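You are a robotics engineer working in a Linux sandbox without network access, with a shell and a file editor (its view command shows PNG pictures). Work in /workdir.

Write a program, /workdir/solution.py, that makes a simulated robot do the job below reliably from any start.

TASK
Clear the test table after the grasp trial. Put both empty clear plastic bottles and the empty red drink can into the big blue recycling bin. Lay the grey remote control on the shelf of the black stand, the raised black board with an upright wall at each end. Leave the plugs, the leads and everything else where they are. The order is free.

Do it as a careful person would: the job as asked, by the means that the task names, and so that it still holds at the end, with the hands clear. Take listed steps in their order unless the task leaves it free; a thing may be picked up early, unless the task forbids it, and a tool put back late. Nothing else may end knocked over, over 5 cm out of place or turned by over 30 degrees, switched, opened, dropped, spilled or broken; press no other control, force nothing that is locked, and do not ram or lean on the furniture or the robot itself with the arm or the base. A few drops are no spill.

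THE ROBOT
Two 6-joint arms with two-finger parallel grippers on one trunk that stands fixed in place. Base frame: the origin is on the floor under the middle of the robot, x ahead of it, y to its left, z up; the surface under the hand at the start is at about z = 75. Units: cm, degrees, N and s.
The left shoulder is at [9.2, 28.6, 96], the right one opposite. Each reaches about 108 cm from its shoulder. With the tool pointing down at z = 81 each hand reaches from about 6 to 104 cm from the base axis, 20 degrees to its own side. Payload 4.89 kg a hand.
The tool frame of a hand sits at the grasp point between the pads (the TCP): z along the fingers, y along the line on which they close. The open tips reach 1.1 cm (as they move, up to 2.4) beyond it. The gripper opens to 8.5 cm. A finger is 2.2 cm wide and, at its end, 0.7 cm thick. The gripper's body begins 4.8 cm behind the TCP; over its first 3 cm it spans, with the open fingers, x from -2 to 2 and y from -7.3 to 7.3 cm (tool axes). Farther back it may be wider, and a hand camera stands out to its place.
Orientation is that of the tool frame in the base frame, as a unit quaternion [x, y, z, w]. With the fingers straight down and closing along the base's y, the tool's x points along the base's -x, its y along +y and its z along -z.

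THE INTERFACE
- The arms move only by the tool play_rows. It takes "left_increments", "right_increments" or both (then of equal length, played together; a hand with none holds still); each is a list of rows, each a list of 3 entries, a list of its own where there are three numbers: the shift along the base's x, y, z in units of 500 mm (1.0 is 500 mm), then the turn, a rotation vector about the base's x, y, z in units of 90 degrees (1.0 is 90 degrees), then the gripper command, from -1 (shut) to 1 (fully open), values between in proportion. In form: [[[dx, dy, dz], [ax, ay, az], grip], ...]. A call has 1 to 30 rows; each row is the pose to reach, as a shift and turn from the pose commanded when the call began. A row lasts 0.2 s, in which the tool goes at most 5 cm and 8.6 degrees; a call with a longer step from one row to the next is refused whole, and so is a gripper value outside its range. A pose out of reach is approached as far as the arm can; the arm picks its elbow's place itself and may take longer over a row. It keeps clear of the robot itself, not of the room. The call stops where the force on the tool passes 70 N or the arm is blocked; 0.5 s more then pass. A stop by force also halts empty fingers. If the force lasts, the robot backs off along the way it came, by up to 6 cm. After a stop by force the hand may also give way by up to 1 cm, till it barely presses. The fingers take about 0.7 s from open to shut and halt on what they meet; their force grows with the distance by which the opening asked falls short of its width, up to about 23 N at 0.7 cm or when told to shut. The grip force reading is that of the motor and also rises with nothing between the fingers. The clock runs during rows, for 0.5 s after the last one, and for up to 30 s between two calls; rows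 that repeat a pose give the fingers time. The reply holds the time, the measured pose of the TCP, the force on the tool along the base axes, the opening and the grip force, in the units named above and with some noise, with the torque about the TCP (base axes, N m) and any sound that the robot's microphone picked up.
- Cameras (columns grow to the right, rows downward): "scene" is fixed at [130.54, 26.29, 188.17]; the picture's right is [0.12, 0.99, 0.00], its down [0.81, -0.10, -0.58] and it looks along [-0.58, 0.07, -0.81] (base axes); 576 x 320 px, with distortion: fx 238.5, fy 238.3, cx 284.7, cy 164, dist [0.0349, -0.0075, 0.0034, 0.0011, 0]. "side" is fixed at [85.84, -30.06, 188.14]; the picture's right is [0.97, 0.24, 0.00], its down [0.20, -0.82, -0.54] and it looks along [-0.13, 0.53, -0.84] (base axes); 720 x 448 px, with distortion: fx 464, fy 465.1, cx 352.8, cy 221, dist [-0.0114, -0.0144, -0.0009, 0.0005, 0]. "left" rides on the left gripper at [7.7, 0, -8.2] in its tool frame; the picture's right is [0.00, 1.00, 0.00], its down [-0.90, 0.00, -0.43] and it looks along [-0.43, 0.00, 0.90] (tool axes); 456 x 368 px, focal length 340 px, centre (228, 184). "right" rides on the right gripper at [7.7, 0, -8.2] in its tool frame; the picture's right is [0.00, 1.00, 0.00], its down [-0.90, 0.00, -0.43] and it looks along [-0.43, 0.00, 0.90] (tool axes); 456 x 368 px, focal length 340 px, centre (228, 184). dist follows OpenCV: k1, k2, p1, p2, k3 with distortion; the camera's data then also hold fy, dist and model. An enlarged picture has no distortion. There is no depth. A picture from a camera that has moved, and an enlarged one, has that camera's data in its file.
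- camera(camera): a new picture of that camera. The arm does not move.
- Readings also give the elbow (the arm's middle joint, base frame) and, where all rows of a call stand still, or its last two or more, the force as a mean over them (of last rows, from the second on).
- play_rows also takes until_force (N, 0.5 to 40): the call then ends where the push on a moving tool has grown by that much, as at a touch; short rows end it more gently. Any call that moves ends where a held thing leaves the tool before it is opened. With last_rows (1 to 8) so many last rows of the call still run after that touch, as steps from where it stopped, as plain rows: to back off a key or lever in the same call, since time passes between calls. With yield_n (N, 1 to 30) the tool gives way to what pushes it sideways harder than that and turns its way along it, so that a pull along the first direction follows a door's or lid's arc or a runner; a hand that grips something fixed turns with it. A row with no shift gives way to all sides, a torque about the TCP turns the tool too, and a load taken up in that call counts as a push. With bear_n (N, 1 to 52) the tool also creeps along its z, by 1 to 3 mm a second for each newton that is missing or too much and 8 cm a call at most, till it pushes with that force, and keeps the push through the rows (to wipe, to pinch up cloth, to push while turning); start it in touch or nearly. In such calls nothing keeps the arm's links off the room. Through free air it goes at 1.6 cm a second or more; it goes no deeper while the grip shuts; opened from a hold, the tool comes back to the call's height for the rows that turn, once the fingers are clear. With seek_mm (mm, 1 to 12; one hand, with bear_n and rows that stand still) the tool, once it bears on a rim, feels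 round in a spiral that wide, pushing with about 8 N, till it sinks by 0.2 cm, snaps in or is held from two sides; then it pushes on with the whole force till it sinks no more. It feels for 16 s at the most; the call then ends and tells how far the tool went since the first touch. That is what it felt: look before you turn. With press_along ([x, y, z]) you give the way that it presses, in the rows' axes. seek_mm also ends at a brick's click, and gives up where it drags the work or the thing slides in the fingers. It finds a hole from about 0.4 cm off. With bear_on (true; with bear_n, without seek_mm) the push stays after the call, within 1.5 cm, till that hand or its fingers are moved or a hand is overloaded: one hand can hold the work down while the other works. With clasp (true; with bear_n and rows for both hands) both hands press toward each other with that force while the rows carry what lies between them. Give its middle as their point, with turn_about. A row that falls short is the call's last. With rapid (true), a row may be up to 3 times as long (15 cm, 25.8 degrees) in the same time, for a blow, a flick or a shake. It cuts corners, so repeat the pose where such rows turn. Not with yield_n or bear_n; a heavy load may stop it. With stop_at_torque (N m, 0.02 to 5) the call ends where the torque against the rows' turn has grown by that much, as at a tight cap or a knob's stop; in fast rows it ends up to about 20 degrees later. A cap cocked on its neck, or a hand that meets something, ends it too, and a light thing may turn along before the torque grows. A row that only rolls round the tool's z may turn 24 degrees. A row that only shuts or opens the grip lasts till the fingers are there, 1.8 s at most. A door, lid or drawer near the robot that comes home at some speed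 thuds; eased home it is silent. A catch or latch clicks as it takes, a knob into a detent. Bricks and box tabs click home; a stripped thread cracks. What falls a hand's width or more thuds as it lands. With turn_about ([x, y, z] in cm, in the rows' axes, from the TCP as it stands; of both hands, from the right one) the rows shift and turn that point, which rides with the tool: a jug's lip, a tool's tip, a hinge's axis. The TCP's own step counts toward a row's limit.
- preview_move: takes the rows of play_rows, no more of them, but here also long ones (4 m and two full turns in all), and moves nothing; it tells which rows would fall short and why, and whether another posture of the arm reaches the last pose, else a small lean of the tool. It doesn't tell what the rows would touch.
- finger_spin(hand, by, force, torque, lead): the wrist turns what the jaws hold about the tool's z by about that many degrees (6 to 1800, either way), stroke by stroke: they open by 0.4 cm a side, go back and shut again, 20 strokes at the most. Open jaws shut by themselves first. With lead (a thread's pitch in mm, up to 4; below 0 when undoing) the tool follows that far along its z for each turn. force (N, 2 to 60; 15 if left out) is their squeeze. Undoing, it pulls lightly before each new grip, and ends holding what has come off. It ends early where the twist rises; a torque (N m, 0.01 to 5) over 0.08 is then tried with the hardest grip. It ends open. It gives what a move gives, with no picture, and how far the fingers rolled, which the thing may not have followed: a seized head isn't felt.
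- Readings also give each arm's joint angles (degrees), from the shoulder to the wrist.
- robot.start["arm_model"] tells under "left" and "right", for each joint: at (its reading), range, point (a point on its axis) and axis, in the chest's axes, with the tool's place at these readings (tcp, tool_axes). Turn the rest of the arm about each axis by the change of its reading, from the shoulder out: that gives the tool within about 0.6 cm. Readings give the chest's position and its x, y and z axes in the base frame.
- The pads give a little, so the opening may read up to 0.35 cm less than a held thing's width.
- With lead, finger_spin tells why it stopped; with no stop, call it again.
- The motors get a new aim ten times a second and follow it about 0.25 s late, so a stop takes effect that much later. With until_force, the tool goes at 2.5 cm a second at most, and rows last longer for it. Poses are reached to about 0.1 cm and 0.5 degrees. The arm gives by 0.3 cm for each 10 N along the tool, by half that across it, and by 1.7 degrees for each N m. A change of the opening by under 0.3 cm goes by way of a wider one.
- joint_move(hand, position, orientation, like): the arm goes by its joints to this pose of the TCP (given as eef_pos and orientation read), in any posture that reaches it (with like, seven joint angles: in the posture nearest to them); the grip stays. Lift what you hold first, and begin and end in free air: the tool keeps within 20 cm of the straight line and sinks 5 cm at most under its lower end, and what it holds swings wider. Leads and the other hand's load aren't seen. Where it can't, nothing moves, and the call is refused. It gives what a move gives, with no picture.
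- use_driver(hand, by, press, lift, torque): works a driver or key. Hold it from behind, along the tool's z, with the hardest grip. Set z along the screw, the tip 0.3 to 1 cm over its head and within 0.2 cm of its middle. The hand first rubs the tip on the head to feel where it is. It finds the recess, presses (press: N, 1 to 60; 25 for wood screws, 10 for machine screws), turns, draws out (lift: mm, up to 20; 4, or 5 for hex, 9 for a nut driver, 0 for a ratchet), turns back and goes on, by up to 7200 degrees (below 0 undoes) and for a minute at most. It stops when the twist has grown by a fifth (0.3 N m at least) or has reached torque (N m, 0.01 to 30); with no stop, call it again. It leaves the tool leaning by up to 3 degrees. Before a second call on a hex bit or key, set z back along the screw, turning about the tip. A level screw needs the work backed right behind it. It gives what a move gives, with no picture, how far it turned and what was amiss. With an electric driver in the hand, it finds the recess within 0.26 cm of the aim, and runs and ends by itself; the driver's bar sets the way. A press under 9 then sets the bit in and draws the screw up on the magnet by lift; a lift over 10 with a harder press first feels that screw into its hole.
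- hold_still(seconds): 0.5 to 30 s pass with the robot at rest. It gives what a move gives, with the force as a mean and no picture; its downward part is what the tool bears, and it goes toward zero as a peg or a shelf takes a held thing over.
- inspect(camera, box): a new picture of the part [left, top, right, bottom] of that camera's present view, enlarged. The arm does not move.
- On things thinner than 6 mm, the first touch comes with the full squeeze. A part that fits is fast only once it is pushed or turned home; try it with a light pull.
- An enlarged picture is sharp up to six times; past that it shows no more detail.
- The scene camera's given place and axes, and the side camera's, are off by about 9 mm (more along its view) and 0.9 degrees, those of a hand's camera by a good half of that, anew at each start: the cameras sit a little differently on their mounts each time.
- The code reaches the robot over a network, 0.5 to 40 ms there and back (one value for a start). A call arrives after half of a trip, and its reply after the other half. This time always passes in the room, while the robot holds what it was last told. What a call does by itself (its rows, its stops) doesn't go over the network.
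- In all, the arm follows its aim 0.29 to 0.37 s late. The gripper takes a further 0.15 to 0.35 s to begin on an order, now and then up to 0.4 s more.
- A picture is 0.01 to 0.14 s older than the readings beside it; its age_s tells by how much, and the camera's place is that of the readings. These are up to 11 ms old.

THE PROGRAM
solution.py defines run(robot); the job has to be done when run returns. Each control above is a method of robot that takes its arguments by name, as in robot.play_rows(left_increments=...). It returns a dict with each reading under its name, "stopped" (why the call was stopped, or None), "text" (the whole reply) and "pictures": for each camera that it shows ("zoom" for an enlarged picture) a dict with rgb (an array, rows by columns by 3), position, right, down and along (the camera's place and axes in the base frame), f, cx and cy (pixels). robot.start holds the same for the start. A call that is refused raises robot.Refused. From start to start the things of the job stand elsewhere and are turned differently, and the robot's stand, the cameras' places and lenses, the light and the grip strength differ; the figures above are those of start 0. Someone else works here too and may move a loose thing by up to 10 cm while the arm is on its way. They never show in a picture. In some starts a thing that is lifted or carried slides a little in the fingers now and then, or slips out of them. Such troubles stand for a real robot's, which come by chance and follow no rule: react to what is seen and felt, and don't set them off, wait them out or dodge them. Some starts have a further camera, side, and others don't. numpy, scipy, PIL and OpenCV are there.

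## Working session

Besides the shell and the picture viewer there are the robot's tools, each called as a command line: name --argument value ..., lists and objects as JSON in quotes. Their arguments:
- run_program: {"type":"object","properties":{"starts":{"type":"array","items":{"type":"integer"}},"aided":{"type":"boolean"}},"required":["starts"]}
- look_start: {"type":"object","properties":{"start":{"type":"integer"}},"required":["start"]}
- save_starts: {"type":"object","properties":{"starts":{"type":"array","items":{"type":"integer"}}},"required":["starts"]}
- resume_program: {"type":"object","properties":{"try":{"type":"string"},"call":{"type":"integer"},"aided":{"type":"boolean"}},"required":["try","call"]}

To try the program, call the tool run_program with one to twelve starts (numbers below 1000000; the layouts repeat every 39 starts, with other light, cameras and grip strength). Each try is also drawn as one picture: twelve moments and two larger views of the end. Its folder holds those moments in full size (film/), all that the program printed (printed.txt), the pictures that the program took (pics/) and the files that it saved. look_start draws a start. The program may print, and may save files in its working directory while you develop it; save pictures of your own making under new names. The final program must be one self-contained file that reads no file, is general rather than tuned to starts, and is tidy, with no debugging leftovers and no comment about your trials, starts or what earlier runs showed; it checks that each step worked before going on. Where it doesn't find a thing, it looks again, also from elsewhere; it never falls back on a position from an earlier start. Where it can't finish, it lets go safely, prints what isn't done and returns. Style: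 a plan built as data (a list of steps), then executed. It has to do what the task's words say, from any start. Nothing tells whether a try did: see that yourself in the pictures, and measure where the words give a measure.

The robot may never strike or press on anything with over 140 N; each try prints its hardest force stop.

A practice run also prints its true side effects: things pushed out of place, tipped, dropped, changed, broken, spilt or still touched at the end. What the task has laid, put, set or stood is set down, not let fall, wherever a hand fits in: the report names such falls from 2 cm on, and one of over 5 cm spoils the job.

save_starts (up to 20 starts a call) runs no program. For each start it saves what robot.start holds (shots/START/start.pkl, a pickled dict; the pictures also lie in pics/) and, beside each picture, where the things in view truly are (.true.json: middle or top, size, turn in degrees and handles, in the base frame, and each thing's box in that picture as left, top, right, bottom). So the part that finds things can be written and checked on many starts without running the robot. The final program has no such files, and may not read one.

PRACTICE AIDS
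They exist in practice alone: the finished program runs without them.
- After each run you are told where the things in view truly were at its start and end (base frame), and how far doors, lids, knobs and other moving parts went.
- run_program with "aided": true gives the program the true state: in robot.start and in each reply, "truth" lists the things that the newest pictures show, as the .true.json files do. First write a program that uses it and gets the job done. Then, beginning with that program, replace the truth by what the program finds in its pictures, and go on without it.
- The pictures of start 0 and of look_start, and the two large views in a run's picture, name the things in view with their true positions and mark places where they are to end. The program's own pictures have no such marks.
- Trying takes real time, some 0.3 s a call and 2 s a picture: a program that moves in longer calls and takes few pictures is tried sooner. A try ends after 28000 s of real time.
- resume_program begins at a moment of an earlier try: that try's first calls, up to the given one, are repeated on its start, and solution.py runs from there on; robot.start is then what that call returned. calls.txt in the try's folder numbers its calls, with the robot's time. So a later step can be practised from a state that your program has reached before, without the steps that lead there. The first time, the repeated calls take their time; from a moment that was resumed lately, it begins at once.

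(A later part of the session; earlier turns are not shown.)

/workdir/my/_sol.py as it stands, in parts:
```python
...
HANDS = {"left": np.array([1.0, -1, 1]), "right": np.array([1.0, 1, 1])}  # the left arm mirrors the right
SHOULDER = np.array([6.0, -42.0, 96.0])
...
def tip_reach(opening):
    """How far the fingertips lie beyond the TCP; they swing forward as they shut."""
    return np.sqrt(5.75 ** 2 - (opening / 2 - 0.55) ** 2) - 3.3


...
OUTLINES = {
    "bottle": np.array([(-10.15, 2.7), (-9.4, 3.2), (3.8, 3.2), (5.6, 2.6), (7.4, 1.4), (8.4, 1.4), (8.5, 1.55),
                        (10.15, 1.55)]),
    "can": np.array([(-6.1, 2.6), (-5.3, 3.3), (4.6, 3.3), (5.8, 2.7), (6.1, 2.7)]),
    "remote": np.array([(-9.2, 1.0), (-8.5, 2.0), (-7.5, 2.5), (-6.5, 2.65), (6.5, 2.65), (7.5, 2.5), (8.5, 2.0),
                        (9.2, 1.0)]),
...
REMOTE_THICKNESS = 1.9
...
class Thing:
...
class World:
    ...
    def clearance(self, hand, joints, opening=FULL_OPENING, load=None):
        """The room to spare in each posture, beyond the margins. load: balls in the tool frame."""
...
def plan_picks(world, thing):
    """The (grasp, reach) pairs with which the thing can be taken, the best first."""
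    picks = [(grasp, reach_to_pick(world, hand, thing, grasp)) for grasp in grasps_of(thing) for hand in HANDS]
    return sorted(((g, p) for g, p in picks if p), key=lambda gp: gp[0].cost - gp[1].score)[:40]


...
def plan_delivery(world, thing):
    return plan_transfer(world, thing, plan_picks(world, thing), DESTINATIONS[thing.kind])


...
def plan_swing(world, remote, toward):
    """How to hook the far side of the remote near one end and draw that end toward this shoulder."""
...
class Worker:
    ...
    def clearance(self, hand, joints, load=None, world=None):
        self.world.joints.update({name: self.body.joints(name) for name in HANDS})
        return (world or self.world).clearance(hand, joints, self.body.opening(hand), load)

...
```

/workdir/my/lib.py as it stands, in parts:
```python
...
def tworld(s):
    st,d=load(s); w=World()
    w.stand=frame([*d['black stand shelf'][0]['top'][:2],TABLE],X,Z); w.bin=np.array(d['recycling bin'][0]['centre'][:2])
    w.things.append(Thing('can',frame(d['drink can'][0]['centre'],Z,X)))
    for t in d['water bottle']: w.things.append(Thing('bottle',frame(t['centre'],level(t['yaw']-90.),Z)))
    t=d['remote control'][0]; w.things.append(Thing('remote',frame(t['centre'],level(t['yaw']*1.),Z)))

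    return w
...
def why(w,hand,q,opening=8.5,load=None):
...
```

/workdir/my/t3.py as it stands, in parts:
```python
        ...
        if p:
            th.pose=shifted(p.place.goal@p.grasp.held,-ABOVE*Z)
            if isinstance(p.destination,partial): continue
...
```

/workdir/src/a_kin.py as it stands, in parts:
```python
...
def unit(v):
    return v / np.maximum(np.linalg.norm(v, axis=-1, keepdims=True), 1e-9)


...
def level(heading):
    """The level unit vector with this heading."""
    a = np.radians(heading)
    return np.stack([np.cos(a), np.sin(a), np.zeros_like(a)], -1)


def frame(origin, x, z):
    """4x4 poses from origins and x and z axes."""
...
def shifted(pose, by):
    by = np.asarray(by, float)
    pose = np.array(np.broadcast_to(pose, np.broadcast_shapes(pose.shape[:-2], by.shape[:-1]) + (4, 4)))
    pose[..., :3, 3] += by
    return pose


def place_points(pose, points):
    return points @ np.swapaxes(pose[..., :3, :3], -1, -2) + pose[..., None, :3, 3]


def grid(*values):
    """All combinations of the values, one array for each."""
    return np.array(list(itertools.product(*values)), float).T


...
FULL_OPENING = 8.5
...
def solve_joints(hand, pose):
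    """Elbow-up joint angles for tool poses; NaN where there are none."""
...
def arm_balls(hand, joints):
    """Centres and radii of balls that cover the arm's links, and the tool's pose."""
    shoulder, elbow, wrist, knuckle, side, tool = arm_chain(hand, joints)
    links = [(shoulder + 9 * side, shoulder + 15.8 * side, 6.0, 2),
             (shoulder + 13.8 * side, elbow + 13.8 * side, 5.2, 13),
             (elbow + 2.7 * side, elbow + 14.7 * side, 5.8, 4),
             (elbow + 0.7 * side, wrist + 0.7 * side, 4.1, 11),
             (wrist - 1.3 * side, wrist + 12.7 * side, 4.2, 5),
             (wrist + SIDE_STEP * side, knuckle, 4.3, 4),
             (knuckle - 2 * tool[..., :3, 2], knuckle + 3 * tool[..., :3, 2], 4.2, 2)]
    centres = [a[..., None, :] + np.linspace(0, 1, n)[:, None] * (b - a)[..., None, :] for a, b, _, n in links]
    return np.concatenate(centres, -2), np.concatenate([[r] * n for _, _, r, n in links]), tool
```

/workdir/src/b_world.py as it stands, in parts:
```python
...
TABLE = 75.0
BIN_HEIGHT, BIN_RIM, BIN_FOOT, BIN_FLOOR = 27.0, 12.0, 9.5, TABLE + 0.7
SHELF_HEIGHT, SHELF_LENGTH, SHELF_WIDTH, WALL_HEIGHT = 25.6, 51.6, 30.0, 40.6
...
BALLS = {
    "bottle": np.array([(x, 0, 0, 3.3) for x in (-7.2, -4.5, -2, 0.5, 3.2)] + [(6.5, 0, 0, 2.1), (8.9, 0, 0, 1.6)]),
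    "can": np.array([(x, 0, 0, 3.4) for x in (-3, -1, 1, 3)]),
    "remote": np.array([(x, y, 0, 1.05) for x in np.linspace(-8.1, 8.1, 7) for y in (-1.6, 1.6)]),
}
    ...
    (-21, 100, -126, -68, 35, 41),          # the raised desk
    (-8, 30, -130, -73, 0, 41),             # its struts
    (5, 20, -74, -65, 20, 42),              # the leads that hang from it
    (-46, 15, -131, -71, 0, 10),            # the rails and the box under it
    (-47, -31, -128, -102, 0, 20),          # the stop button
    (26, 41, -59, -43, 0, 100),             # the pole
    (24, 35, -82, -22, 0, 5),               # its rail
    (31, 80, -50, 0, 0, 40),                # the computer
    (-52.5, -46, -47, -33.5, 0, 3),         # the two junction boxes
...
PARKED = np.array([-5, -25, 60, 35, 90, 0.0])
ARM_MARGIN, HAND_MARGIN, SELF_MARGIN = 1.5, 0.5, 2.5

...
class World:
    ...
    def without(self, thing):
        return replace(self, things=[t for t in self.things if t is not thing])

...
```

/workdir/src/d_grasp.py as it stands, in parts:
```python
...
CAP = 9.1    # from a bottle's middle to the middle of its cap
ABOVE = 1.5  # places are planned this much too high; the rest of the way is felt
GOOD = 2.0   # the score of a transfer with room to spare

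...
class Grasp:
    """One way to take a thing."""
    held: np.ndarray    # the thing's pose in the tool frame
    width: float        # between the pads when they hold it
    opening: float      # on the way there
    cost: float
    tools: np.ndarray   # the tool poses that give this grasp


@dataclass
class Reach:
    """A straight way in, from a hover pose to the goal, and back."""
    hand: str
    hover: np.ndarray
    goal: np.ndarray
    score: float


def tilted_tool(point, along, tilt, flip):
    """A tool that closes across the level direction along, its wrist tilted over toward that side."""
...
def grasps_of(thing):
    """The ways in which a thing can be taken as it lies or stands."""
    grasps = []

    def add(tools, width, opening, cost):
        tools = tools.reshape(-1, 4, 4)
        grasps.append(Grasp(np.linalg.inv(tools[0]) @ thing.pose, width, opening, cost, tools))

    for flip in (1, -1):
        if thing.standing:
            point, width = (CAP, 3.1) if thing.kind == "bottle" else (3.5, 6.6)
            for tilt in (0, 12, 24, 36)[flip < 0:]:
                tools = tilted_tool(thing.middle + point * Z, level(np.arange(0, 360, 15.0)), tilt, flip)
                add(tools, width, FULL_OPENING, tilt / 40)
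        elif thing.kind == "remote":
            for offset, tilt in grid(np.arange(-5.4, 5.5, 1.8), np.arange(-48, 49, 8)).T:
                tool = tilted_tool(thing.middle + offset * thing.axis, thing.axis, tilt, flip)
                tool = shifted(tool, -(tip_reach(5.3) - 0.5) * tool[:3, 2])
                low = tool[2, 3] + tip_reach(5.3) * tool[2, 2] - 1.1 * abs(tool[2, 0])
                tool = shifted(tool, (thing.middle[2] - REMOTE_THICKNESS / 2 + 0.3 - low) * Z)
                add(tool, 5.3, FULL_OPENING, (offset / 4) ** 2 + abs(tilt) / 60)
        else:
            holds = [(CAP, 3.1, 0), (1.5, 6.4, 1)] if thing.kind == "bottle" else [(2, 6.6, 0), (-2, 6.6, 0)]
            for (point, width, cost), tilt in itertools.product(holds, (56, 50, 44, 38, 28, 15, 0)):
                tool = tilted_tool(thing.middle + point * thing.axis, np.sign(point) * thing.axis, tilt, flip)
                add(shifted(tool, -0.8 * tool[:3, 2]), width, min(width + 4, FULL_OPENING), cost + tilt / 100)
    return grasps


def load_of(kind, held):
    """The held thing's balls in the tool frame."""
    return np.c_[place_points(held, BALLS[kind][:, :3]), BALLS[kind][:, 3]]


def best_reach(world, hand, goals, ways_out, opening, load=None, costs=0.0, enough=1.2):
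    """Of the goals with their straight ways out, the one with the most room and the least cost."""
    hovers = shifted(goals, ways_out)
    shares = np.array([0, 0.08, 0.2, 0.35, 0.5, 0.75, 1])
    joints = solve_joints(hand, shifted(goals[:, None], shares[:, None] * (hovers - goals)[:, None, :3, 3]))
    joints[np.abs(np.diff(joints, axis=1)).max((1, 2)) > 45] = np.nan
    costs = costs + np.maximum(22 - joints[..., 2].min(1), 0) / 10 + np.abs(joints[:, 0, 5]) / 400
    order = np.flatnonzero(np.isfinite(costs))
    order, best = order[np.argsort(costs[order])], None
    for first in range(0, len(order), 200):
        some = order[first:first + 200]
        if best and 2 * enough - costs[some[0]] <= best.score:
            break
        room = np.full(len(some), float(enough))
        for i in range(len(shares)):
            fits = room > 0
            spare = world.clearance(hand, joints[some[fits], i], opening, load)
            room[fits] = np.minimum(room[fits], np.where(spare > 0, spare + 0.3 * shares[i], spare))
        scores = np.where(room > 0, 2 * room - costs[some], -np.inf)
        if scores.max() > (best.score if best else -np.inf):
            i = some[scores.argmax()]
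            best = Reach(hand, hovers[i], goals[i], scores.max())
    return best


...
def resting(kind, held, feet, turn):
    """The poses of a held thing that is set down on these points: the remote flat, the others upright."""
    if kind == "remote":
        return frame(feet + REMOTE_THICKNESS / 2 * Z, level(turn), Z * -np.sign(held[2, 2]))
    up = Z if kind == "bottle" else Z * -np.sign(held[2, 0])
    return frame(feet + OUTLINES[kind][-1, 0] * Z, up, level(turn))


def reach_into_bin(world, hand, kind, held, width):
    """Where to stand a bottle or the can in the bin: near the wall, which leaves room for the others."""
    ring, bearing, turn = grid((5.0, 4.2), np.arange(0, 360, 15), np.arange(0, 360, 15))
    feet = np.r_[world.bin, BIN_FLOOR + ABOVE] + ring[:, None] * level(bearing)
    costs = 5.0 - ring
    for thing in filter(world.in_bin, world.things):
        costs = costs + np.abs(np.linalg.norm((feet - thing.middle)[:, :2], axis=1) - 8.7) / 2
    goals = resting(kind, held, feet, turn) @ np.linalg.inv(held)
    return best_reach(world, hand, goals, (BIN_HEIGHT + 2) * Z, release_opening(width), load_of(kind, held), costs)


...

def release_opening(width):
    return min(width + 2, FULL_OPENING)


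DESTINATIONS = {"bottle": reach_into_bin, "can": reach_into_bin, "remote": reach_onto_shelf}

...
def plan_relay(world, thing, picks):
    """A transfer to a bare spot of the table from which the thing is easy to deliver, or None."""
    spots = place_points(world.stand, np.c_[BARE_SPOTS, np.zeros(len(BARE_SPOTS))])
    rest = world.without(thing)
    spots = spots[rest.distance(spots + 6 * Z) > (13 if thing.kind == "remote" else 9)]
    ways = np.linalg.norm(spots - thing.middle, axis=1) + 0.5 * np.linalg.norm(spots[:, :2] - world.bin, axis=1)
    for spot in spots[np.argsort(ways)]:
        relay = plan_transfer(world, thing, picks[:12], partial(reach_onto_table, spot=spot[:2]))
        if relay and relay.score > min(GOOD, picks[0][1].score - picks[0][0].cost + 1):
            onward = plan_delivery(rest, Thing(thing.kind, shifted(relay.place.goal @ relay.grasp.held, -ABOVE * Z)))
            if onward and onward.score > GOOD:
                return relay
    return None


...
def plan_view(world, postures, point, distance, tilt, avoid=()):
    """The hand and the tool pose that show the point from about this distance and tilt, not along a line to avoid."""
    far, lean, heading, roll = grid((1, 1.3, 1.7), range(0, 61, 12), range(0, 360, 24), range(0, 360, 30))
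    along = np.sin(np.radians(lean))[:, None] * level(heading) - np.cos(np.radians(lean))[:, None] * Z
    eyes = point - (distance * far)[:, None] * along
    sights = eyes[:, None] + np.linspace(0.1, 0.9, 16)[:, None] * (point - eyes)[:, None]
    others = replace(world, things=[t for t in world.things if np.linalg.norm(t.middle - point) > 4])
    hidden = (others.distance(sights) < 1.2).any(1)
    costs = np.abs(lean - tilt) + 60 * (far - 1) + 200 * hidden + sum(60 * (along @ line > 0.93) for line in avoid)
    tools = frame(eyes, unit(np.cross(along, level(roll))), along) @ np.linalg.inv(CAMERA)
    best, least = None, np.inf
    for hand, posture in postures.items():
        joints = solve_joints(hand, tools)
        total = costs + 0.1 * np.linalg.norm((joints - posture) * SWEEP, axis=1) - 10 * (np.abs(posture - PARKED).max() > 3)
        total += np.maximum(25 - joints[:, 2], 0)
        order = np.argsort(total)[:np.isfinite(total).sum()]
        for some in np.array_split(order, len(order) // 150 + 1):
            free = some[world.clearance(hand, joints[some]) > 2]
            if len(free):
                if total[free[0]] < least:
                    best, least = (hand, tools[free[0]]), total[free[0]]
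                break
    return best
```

```bash
cd /workdir; python - <<'E'
s=open('src/a_kin.py').read()
s=s.replace("(elbow + 0.7 * side, wrist + 0.7 * side, 4.1, 11),","(elbow + 0.7 * side, wrist + 0.7 * side + 3.8 * unit(wrist - elbow), 5.0, 11),")
open('src/a_kin.py','w').write(s)
s=open('src/b_world.py').read()
s=s.replace("TABLE + 0.7","TABLE + 0.4")
s=s.replace("    (-8, 30, -130, -73, 0, 41),             # its struts\n","    (-8, 30, -130, -73, 0, 41),             # its struts\n    (-20, 5, -90, -74, 15, 41),\n")
s=s.replace("    (24, 35, -82, -22, 0, 5),               # its rail\n","    (2, 41, -65, -40, 80, 120),             # its lamp\n    (24, 35, -82, -22, 0, 5),               # its rail\n")
open('src/b_world.py','w').write(s)
s=open('src/d_grasp.py').read()
a=s.index('def reach_into_bin('); b=s.index('def release_opening')
s=s[:a]+'''def best_place(world, hand, kind, held, opening, poses, way_out, costs=0.0):
    """The best Reach that brings the held thing to one of these poses. way_out: so far up and so far back."""
    goals = poses @ np.linalg.inv(held)
    load = load_of(kind, shifted(held, 1.5 * goals[0, 2, :3]))  # raised, since it is meant to touch what is under it
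    return best_reach(world, hand, goals, way_out[0] * Z - way_out[1] * goals[:, :3, 2], opening, load, costs)


def reach_into_bin(world, hand, kind, held, width, tried=()):
    """Where to stand a bottle or the can in the bin: near the wall, which leaves room for the others."""
    ring, bearing, turn = grid((5.0, 4.2), np.arange(0, 360, 15), np.arange(0, 360, 15))
    feet = np.r_[world.bin, BIN_FLOOR] + ring[:, None] * level(bearing)
    costs = 5.0 - ring
    for thing in filter(world.in_bin, world.things):
        costs = costs + np.abs(np.linalg.norm((feet - thing.middle)[:, :2], axis=1) - 8.7) / 2
    for point in tried:
        costs = costs + np.maximum(7 - np.linalg.norm((feet - point)[:, :2], axis=1), 0)
    poses = resting(kind, held, feet, turn)
    return best_place(world, hand, kind, held, release_opening(width), poses, (BIN_HEIGHT + 3, 0), costs)


def reach_onto_shelf(world, hand, kind, held, width, tried=()):
    """Where to lay the remote, all of it well inside the shelf's edges."""
    x, y, turn = grid(np.arange(-20, 13, 2.5), np.arange(-10, 11, 2.5), np.arange(0, 360, 12))
    poses = resting(kind, held, np.c_[x, y, np.full(len(x), SHELF_HEIGHT)], turn)
    corners = np.abs(place_points(poses, BALLS[kind][:, :3])).max(1) + 1.05
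    border = np.minimum(SHELF_LENGTH / 2 - corners[:, 0], SHELF_WIDTH / 2 - corners[:, 1])
    poses, costs = world.stand @ poses[border > 2], np.maximum(6 - border[border > 2], 0) / 3
    for point in tried:
        costs = costs + np.maximum(7 - np.linalg.norm(poses[:, :2, 3] - point[:2], axis=1), 0)
    return best_place(world, hand, kind, held, FULL_OPENING, poses, (5, 3), costs)


def reach_onto_table(world, hand, kind, held, width, spot, tried=()):
    """How to set a thing down on this spot of the table."""
    poses = resting(kind, held, np.r_[spot, TABLE], np.arange(0, 360, 10.0))
    return best_place(world, hand, kind, held, FULL_OPENING, poses, (5, 6))


'''+s[b:]
s=s.replace("shifted(relay.place.goal @ relay.grasp.held, -ABOVE * Z)","relay.place.goal @ relay.grasp.held")
s=s.replace("ABOVE = 1.5  # places are planned this much too high; the rest of the way is felt\n","")
s=s.replace('''    score: float


def tilted_tool''','''    opening: float
    score: float


def tilted_tool''')
s=s.replace("best = Reach(hand, hovers[i], goals[i], scores.max())","best = Reach(hand, hovers[i], goals[i], opening, scores.max())")
s=s.replace('''def release_opening(width):
    return min(width + 2, FULL_OPENING)


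''','').replace("release_opening(width)","min(width + 2, FULL_OPENING)")
s=s.replace("60 * (along @ line > 0.93) for line in avoid)","30 * (along @ seen[:3, 2] > 0.9) + 30 * (right @ seen[:3, 0] > 0.35) for seen in avoid)")
s=s.replace("    eyes = point - (distance","    right = unit(np.cross(along, level(roll)))\n    eyes = point - (distance")
s=s.replace("frame(eyes, unit(np.cross(along, level(roll))), along)","frame(eyes, right, along)")
s=s.replace("    costs = np.abs(lean - tilt) + 60 * (far - 1) + 200 * hidden + sum(","    costs = np.abs(lean - tilt) + 60 * (far - 1) + 200 * hidden\n    costs += sum(")
s=s.replace("not along a line to avoid","unlike the views to avoid")
s=s.replace("for tilt in (0, 12, 24, 36)[flip < 0:]:","for tilt in (0, 12, 24, 32)[flip < 0:]:").replace('(CAP, 3.1) if thing.kind == "bottle" else (3.5, 6.6)','(CAP + 0.6, 3.1) if thing.kind == "bottle" else (4.2, 6.6)')
open('src/d_grasp.py','w').write(s)
s=open('my/t3.py').read().replace("shifted(p.place.goal@p.grasp.held,-ABOVE*Z)","p.place.goal@p.grasp.held"); open('my/t3.py','w').write(s)
E
cd my; export OMP_NUM_THREADS=1 OPENBLAS_NUM_THREADS=1; python -c "import lib"; (timeout 560 python t3.py 0 1 3 4 5 6 7 8 9 10 11 12 13 14 15 16 17 18 > o1.txt 2>&1 &) ; sleep 1; timeout 560 python t3.py 19 20 21 22 23 24 25 26 27 28 29 30 31 32 33 34 36 37 38 > o2.txt 2>&1; sleep 25; cat o1.txt o2.txt
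```

```text
0 l t24 o4 2.1 2.1 | RELAY[35.  7.] r t 0 o9 2.2 2.3 | l t12 o10 2.4 2.3 | l t56 o10 1.7 1.2 | BIN l 29>3 | swing l t33 -5.1 | l t24 o1 2.3 2.2 | back True 9
1 l t24 o4 2.4 2.1 | RELAY[ 35. -25.] r t 0 o9 2.3 2.3 | l t12 o10 2.4 2.3 | r t44 o10 0.8 2.1 | swing r t40 -3.6 | r t32 o1 1.7 0.8 9
3 l t24 o4 2.4 2.1 | RELAY[ 35. -17.] r t 0 o9 2.3 2.3 | r t12 o10 2.4 2.3 | r t44 o10 0.8 2.1 | swing r t25 -3.4 | r t40 o-3 1.9 2.0 8
4 r t24 o4 2.2 2.1 | RELAY[ 35. -25.] r t 0 o9 2.3 2.3 | l t12 o10 2.4 2.2 | r t44 o10 0.8 1.9 | swing r t25 -3.4 | r t32 o-1 1.8 0.8 10
5 l t24 o4 2.4 2.1 | RELAY[ 35. -25.] r t 0 o9 2.3 2.3 | l t12 o10 2.4 2.3 | r t44 o10 0.8 2.1 | swing r t33 -3.5 | r t32 o-4 2.2 2.2 9
6 BIN l 28>2 | l t24 o4 2.2 2.1 | RELAY[35. 23.] l t 0 o9 2.4 2.3 | r t12 o10 2.4 2.1 | l t44 o10 2.2 1.5 | swing l t33 -4.8 | l t32 o-3 2.3 2.2 | back True 9
7 RELAY[35. 55.] l t32 o4 1.6 2.3 | l t24 o4 2.1 1.8 | RELAY[35.  7.] r t 0 o9 2.2 2.3 | l t12 o10 2.4 2.3 | l t44 o10 2.2 1.0 |    --    9
8 l t24 o4 2.3 2.1 | RELAY[ 35. -25.] r t 0 o9 2.3 2.3 | l t12 o10 2.4 2.3 | r t44 o10 0.8 1.8 | swing r t25 -3.4 | r t40 o3 2.1 2.0 11
9 BIN l 28>2 | l t24 o4 2.2 2.1 | RELAY[ 35. -19.] l t 0 o9 2.4 2.3 | r t12 o10 2.4 2.1 | RELAY[53. 37.] l t 0 o9 2.2 2.3 | l t12 o10 2.4 2.2 | BIN l 2>-24 | l t32 o-3 2.2 2.2 | back True 10
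10 r t24 o4 2.4 2.1 | RELAY[ 35. -30.] r t 0 o9 2.3 2.3 | l t12 o10 2.4 2.1 | r t44 o10 2.2 1.1 | r t24 o1 2.3 1.9 8
11 l t24 o4 2.4 2.1 | RELAY[ 35. -38.] r t 0 o9 2.3 2.3 | r t12 o10 2.4 2.1 | r t44 o10 2.2 2.1 | BIN r -16>10 | swing r t15 -3.3 | r t24 o1 2.3 1.9 | back True 16
12 l t24 o4 2.4 2.1 | RELAY[ 35. -30.] r t 0 o9 2.3 2.3 | l t12 o10 2.4 2.3 | RELAY[53. 10.] r t28 o9 2.2 2.2 | r t12 o10 2.4 2.1 | swing r t40 -3.5 | r t24 o1 2.3 1.9 14
13 l t24 o4 2.4 2.1 | RELAY[ 35. -25.] r t 0 o9 2.3 2.3 | l t12 o10 2.4 2.3 | r t44 o10 0.8 2.1 | swing r t25 -3.4 | r t32 o4 2.2 2.2 13
14 l t24 o4 2.3 2.1 | RELAY[ 35. -25.] r t 0 o9 2.3 2.3 | l t12 o10 2.4 2.3 | RELAY[53.  7.] r t 0 o9 2.2 2.3 | r t12 o10 2.4 2.1 | swing r t25 -3.4 | r t40 o-3 2.1 2.0 17
15 r t24 o4 2.4 2.1 | RELAY[ 35. -49.] r t 0 o2 2.3 2.3 | r t12 o10 2.3 2.3 | RELAY[53.  7.] r t15 o9 1.9 2.2 | r t12 o10 2.4 2.3 | BIN r -25>1 | swing r t33 -3.5 | r t40 o-3 2.1 2.0 | back True 16
16 BIN l 30>4 | l t24 o4 2.4 2.1 | RELAY[35. 31.] l t 0 o9 2.4 2.3 | r t12 o10 2.4 2.3 | l t56 o10 1.9 1.2 | swing l t33 -6.3 | l t24 o1 1.5 2.2 | back True 14
17 l t24 o4 2.1 2.1 | RELAY[53. 47.] l t28 o9 2.4 2.2 | l t12 o10 2.4 2.3 | l t56 o10 2.2 0.8 | swing l t46 -4.9 | l t24 o2 2.3 2.2 11
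18 l t24 o4 2.3 2.1 | RELAY[ 35. -25.] r t 0 o9 2.3 2.3 | l t12 o10 2.4 2.3 | RELAY[53.  7.] r t 0 o9 2.2 2.3 | r t12 o10 2.4 2.1 | r t40 o-3 2.2 2.0 13
19 l t24 o4 2.2 2.1 | RELAY[ 35. -25.] r t 0 o9 2.3 2.3 | l t12 o10 2.4 2.3 | r t44 o10 0.8 2.1 | swing r t25 -3.4 | r t40 o-3 2.1 2.0 11
20 l t24 o4 2.3 2.1 | RELAY[ 35. -25.] r t 0 o9 2.3 2.3 | l t12 o10 2.4 2.3 | RELAY[53.  7.] r t 0 o9 2.2 2.3 | r t12 o10 2.4 2.1 | r t40 o-3 2.2 2.0 8
21 r t24 o4 2.4 2.1 | RELAY[ 35. -71.] r t15 o2 2.4 2.2 | r t24 o10 2.3 2.3 | RELAY[ 53. -23.] r t 0 o9 1.8 2.3 | r t12 o10 2.4 2.4 | BIN r -49>-75 | swing r t25 -3.4 | r t 8 o0 2.3 2.4 | back True 9
22 l t24 o4 2.4 2.1 | RELAY[ 35. -22.] r t 0 o9 2.3 2.3 | l t12 o10 2.4 2.3 | r t44 o10 2.2 1.4 | r t24 o-1 2.3 1.9 7
23 l t24 o4 2.4 2.1 | RELAY[ 35. -25.] r t 0 o9 2.3 2.3 | l t12 o10 2.4 2.3 | RELAY[53.  7.] r t 0 o9 2.2 2.3 | r t12 o10 2.4 2.1 | r t32 o-4 2.2 2.2 8
24 l t24 o4 2.4 2.1 | RELAY[ 35. -17.] r t 0 o9 2.3 2.3 | l t12 o10 2.4 2.3 | r t44 o10 0.8 2.1 | swing r t25 -3.4 | r t40 o3 2.1 2.0 9
25 l t24 o4 2.4 2.1 | RELAY[ 35. -25.] r t 0 o9 2.3 2.3 | l t12 o10 2.4 2.3 | r t44 o10 0.8 2.1 | swing r t25 -3.4 | r t40 o3 2.1 2.0 10
26 l t24 o4 2.4 2.1 | RELAY[ 35. -25.] r t 0 o9 2.3 2.3 | l t12 o10 2.4 2.3 | RELAY[53.  7.] r t 0 o9 2.2 2.3 | r t12 o10 2.4 2.1 | swing r t25 -3.4 | r t32 o1 1.9 0.8 13
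27 r t24 o4 2.4 2.1 | RELAY[ 53. -33.] r t 0 o9 2.1 2.3 | r t12 o10 2.4 2.3 | RELAY[ 53. -33.] r t 0 o9 2.2 2.3 | r t12 o10 2.4 2.3 | swing r t33 -4.7 | r t24 o2 2.3 2.3 9
28 l t24 o4 2.4 2.1 | RELAY[ 35. -25.] r t 0 o9 2.3 2.3 | l t12 o10 2.4 2.3 | r t44 o10 0.8 2.1 | swing r t15 -3.3 | r t40 o-3 2.1 2.0 15
29 l t24 o4 2.4 2.1 | RELAY[ 35. -25.] r t 0 o9 2.3 2.3 | l t12 o10 2.4 2.3 | RELAY[53.  7.] r t 0 o9 2.2 2.3 | r t12 o10 2.4 2.1 | swing r t40 -3.6 | r t40 o3 2.1 2.0 15
30 r t24 o4 2.4 2.1 | RELAY[ 53. -33.] r t 0 o9 2.3 2.3 | r t12 o10 2.4 2.3 | RELAY[ 53. -33.] r t 0 o9 2.2 2.3 | r t12 o10 2.4 2.3 | BIN r -58>-84 | r t24 o2 2.3 2.3 | back True 11
31 l t24 o4 2.4 2.1 | RELAY[ 35. -33.] r t 0 o9 2.3 2.3 | l t12 o10 2.4 2.4 | r t44 o10 0.8 2.1 | swing r t15 -3.3 | r t40 o-3 2.1 2.0 16
32 l t24 o4 2.4 2.1 | RELAY[ 35. -17.] r t 0 o9 2.3 2.3 | r t12 o10 2.4 2.1 | r t44 o10 0.8 2.1 | r t40 o-3 2.1 2.0 11
33 RELAY[53. 37.] r t24 o4 2.4 2.4 | l t24 o4 2.1 1.7 | RELAY[53. 37.] l t15 o9 2.4 2.2 | l t12 o10 2.4 2.3 | l t56 o10 1.7 1.1 |    --    21
34 l t24 o4 2.4 2.1 | RELAY[ 35. -30.] r t 0 o9 2.3 2.3 | l t12 o10 2.4 2.3 | r t44 o10 2.2 0.7 | swing r t25 -3.4 | r t24 o1 2.3 1.9 14
36 l t24 o4 2.1 2.1 | RELAY[35. 23.] l t 0 o9 2.4 2.3 | l t12 o10 2.4 2.3 | l t56 o10 2.2 1.2 | swing l t33 -3.8 | l t24 o1 2.4 2.2 11
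37 l t24 o4 2.4 2.1 | RELAY[ 35. -33.] r t 0 o9 2.3 2.3 | r t12 o10 2.4 2.2 | r t44 o10 0.8 2.0 | BIN r -10>16 | swing r t25 -3.4 | r t40 o-3 2.1 2.0 | back True 20
38 r t24 o4 2.4 2.1 | RELAY[ 35. -33.] r t 0 o9 2.3 2.3 | r t12 o10 2.4 2.3 | RELAY[53.  7.] r t 0 o9 2.2 2.3 | r t12 o10 2.4 2.3 | swing r t25 -3.4 | r t32 o-4 2.2 2.2 14
```

```bash
cd /workdir; sed -i 's/3.8 \* unit(wrist - elbow), 5.0, 11/4.2 * unit(wrist - elbow), 4.7, 11/' src/a_kin.py; sed -i 's/ARM_MARGIN, HAND_MARGIN, SELF_MARGIN = 1.5,/ARM_MARGIN, HAND_MARGIN, SELF_MARGIN = 1.0,/' src/b_world.py; cd my; export OMP_NUM_THREADS=1 OPENBLAS_NUM_THREADS=1; python t3.py 7 33 11 37 9 1; cat > t6.py <<'E'
from lib import *
w=tworld(1); can,b1,b2,rem=w.things
can.pose=shifted(can.pose,np.array([35.3,3.7,81.5])-can.middle)
for th in (b1,b2):
    for g,p in plan_picks(w,th):
        tilt=np.degrees(np.arccos(-p.goal[2,2]))
        if tilt<30 or g.width>4: continue
        pl=reach_into_bin(w.without(th),p.hand,'bottle',g.held,g.width)
        print('t%.0f'%tilt,'flip',np.sign(p.goal[2,0]),'%.1f'%p.score,why(w.without(th),p.hand,solve_joints(p.hand,p.goal),g.opening))
        if pl: print('      place %.1f'%pl.score,why(w.without(th),p.hand,solve_joints(p.hand,pl.goal),pl.opening))
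    w=w.without(th)
E
python t6.py
```

```text
7 RELAY[35. 55.] l t32 o4 2.2 2.1 | l t24 o4 2.1 2.1 | RELAY[35.  7.] l t 0 o9 2.4 2.3 | l t12 o10 2.4 2.3 | l t56 o10 2.2 1.2 |    --    9
33 RELAY[53. 37.] r t24 o4 2.4 2.4 | l t24 o4 2.1 2.0 | RELAY[53. 37.] l t15 o9 2.4 2.2 | l t12 o10 2.4 2.4 | l t44 o10 2.1 1.0 | swing l t46 -4.1 | l t16 o4 1.5 2.4 8
11 l t24 o4 2.4 2.1 | RELAY[ 35. -38.] r t 0 o9 2.3 2.3 | r t12 o10 2.4 2.1 | r t44 o10 2.2 0.8 | BIN r -16>10 | swing r t15 -3.3 | r t24 o1 2.3 2.2 | back True 12
37 l t24 o4 2.4 2.1 | RELAY[ 35. -33.] r t 0 o9 2.3 2.3 | r t12 o10 2.4 2.1 | r t44 o10 1.8 2.1 | swing r t25 -3.4 | swing r t15 -3.3 | r t24 o1 2.4 1.4 14
9 BIN l 28>2 | l t24 o4 2.2 2.1 | RELAY[ 35. -19.] l t 0 o9 2.4 2.3 | r t12 o10 2.4 2.1 | RELAY[53. 37.] l t 0 o9 2.2 2.3 | l t12 o10 2.4 2.3 | RELAY[53. 37.] r t32 o-6 0.6 2.2 | l t 0 o-0 2.2 2.4 | back True 16
1 l t24 o4 2.4 2.1 | RELAY[ 35. -25.] r t 0 o9 2.3 2.3 | l t12 o10 2.4 2.3 | r t44 o10 1.8 2.1 | swing r t40 -3.6 | r t32 o3 2.2 1.8 9
t38 flip 1.0 2.0 c=1.9 q=[   8.   36.  127.  195.  113. -147.] 1.9 table-hand[-0.7 -3.9  1.2]; 2.4 trunk-upper
t44 flip 1.0 2.0 c=1.8 q=[  10.   40.  128.  204.  117. -148.] 1.8 furn15-hand[-4.6  1.  -8.2]; 1.9 table-hand[-0.7 -3.9  1.2]
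t50 flip 1.0 1.2 c=0.8 q=[  12.   44.  128.  213.  121. -149.] 0.8 furn15-hand[-4.6  1.  -8.2]; 1.9 table-hand[-0.7 -3.9  1.2]
      place 0.0 c=0.2 q=[  32.    9.  113.  100.   56. -125.] 0.2 bin-hand[ 8.3  0.  -9.4]; 1.1 trunk-upper
t38 flip -1.0 0.6 c=0.3 q=[  8.  36. 127. 195. 113.  33.] 0.3 furn15-hand[ 8.3  0.  -9.4]; 1.9 table-hand[ 0.7 -3.9  1.2]
t38 flip -1.0 2.2 c=1.9 q=[-12.  46.  91. 145.  53. -78.] 1.9 table-hand[ 0.7 -3.9  1.2]; 2.3 trunk-upper
t38 flip 1.0 2.1 c=1.9 q=[-12.  46.  91. 145.  53. 102.] 1.9 table-hand[-0.7 -3.9  1.2]; 2.3 trunk-upper
t44 flip -1.0 1.8 c=1.0 q=[-13.  47.  93. 147.  46. -80.] 1.0 furn9-fore; 1.9 table-hand[0.7 3.9 1.2]
      place 2.2 c=1.3 q=[ 33.  16. 103.  84.  58.  38.] 1.1 trunk-upper; 1.3 bin-hand[  0.    0.  -17.5]
t44 flip 1.0 1.8 c=1.0 q=[-13.  47.  93. 147.  46. 100.] 1.0 furn9-fore; 1.9 table-hand[-0.7 -3.9  1.2]
```

```bash
cd /workdir/my; export OMP_NUM_THREADS=1 OPENBLAS_NUM_THREADS=1; cat > t6.py <<'E'
from lib import *
import sys
for s in map(int,sys.argv[1:]):
  w=tworld(s); rem=w.things[3]; w.things=[rem]
  for b in (w.bin,np.array([32.,2]),np.array([32.,-12]),np.array([32.,60])):
    w.bin=b
    sw=plan_swing(w,rem,SHOULDER*HANDS['left'])
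    print(s,b,sw and sw.reach.score)
    if sw:
        r=sw.reach
        for sh in (0,.5,1): print('   ',why(w.without(rem),r.hand,solve_joints(r.hand,shifted(r.goal,sh*sw.stroke)),0))
        print(sw.outcome[:2,[0,3]].round(2).T, r.goal[:3,2:].T.round(2))
        o=plan_delivery(w.without(rem),Thing('remote',sw.outcome)); print('onward',o and o.score)
E
python t6.py 7 16
```

```text
7 [35.1 28.5] None
7 [32.  2.] None
7 [ 32. -12.] None
7 [32. 60.] None
16 [31.4 30.3] None
16 [32.  2.] -4.15506240994079
    c=0.9 q=[  9.  86.  16. 139. 106.  21.] 0.9 table-hand[ 0.7 -0.4  2. ]; 1.4 furn4-fore
    c=0.9 q=[ 11.  77.  34. 148. 108.  23.] 0.9 table-hand[ 0.7 -0.4  2. ]; 2.2 bin-upper
    c=0.9 q=[ 14.  72.  45. 153. 109.  25.] 0.9 table-hand[ 0.7 -0.4  2. ]; 2.0 bin-upper
[[ -0.86   0.52]
 [101.41   9.75]] [[  0.61   0.19  -0.77]
 [106.28  19.13  78.31]]
onward 4.183081730614134
16 [ 32. -12.] -4.15506240994079
    c=0.9 q=[  9.  86.  16. 139. 106.  21.] 0.9 table-hand[ 0.7 -0.4  2. ]; 1.4 furn4-fore
    c=0.9 q=[ 11.  77.  34. 148. 108.  23.] 0.9 table-hand[ 0.7 -0.4  2. ]; 2.3 trunk-upper
    c=0.9 q=[ 14.  72.  45. 153. 109.  25.] 0.9 table-hand[ 0.7 -0.4  2. ]; 2.2 trunk-upper
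[[ -0.86   0.52]
 [101.41   9.75]] [[  0.61   0.19  -0.77]
 [106.28  19.13  78.31]]
onward 4.183081730614134
16 [32. 60.] -4.15506240994079
    c=0.9 q=[  9.  86.  16. 139. 106.  21.] 0.9 table-hand[ 0.7 -0.4  2. ]; 1.4 furn4-fore
    c=0.9 q=[ 11.  77.  34. 148. 108.  23.] 0.9 table-hand[ 0.7 -0.4  2. ]; 2.3 trunk-upper
    c=0.9 q=[ 14.  72.  45. 153. 109.  25.] 0.9 table-hand[ 0.7 -0.4  2. ]; 2.2 trunk-upper
[[ -0.86   0.52]
 [101.41   9.75]] [[  0.61   0.19  -0.77]
 [106.28  19.13  78.31]]
onward 4.183081730614134
```

```bash
cd /workdir/my; export OMP_NUM_THREADS=1 OPENBLAS_NUM_THREADS=1; cat > t6.py <<'E'
from lib import *
import sys
for s in map(int,sys.argv[1:]):
    world=tworld(s); remote=world.things[3]; world.things=[]; world.bin=np.array([32.,2]); toward=SHOULDER*HANDS['left']
    away = np.cross(Z, remote.axis)
    away *= np.sign(away @ (remote.middle - toward))
    turn, tilt, low, along = grid(np.arange(-75, 76, 7.5), (33, 40, 46,50,54), (0.5,), (6.0, 7.3))
    lean = level(np.degrees(np.arctan2(-away[1], -away[0])) + turn)
    finger = np.array([(x, y, tip_reach(0) - back) for x in (-1.1, 1.1) for y in (-0.7, 0.7) for back in np.arange(0, 3, 0.1)])
    for end,flip in itertools.product((1,-1),(1,)):
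        tools = tilted_tool(np.zeros(3), lean, tilt[:, None], flip)
        points = place_points(tools, finger)
        rise = low - points[..., 2].min(1)
        nearest = np.where(points[..., 2] + rise[:, None] < REMOTE_THICKNESS, points @ away, np.inf).min(1)
        sideways = OUTLINES["remote"][:, 1].max() + 0.55 - nearest
        tip = end * along - tip_reach(0) * tools[:, :3, 2] @ remote.axis
        goals = shifted(tools, remote.middle + np.outer(tip, remote.axis) + np.outer(sideways, away)+ np.outer(rise - REMOTE_THICKNESS / 2, Z))
        q=solve_joints('left',goals); c=world.clearance('left',q,0)
        for i in np.argsort(-c)[:8]:
            if c[i]>-50: print(s,end,turn[i],tilt[i],along[i],why(world,'left',q[i],0))
E
python t6.py 7
```

```text
7 -1 0.0 40.0 7.3 c=-0.2 q=[   8.   89.    9.  137.  102. -165.] -0.2 furn4-fore; 0.6 table-hand[-0.7 -0.4  2. ]
7 -1 0.0 54.0 6.0 c=-0.9 q=[   9.   91.   15.  158.  107. -167.] -0.9 furn4-w1; 0.6 table-hand[-0.7 -0.4  2. ]
7 -1 0.0 46.0 6.0 c=-0.9 q=[   9.   90.   11.  146.  105. -165.] -0.9 furn4-w1; 0.6 table-hand[-0.7 -0.4  2. ]
7 -1 0.0 50.0 6.0 c=-1.2 q=[   9.   90.   15.  153.  106. -166.] -1.2 furn4-w1; 0.6 table-hand[-0.7 -0.4  2. ]
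7 -1 0.0 54.0 7.3 c=-1.9 q=[   8.   89.   21.  162.  106. -168.] -1.9 furn4-fore; 0.6 table-hand[-0.7 -0.4  2. ]
7 -1 0.0 46.0 7.3 c=-2.1 q=[   8.   87.   18.  149.  104. -166.] -2.1 furn4-fore; 0.6 table-hand[-0.7 -0.4  2. ]
7 -1 0.0 50.0 7.3 c=-2.2 q=[   8.   87.   20.  156.  105. -167.] -2.2 furn4-fore; 0.6 table-hand[-0.7 -0.4  2. ]
7 -1 -30.0 40.0 6.0 c=-5.2 q=[  3.  85.  20. 143.  80. 168.] -5.2 furn2-w1; -4.4 furn0-fore
```

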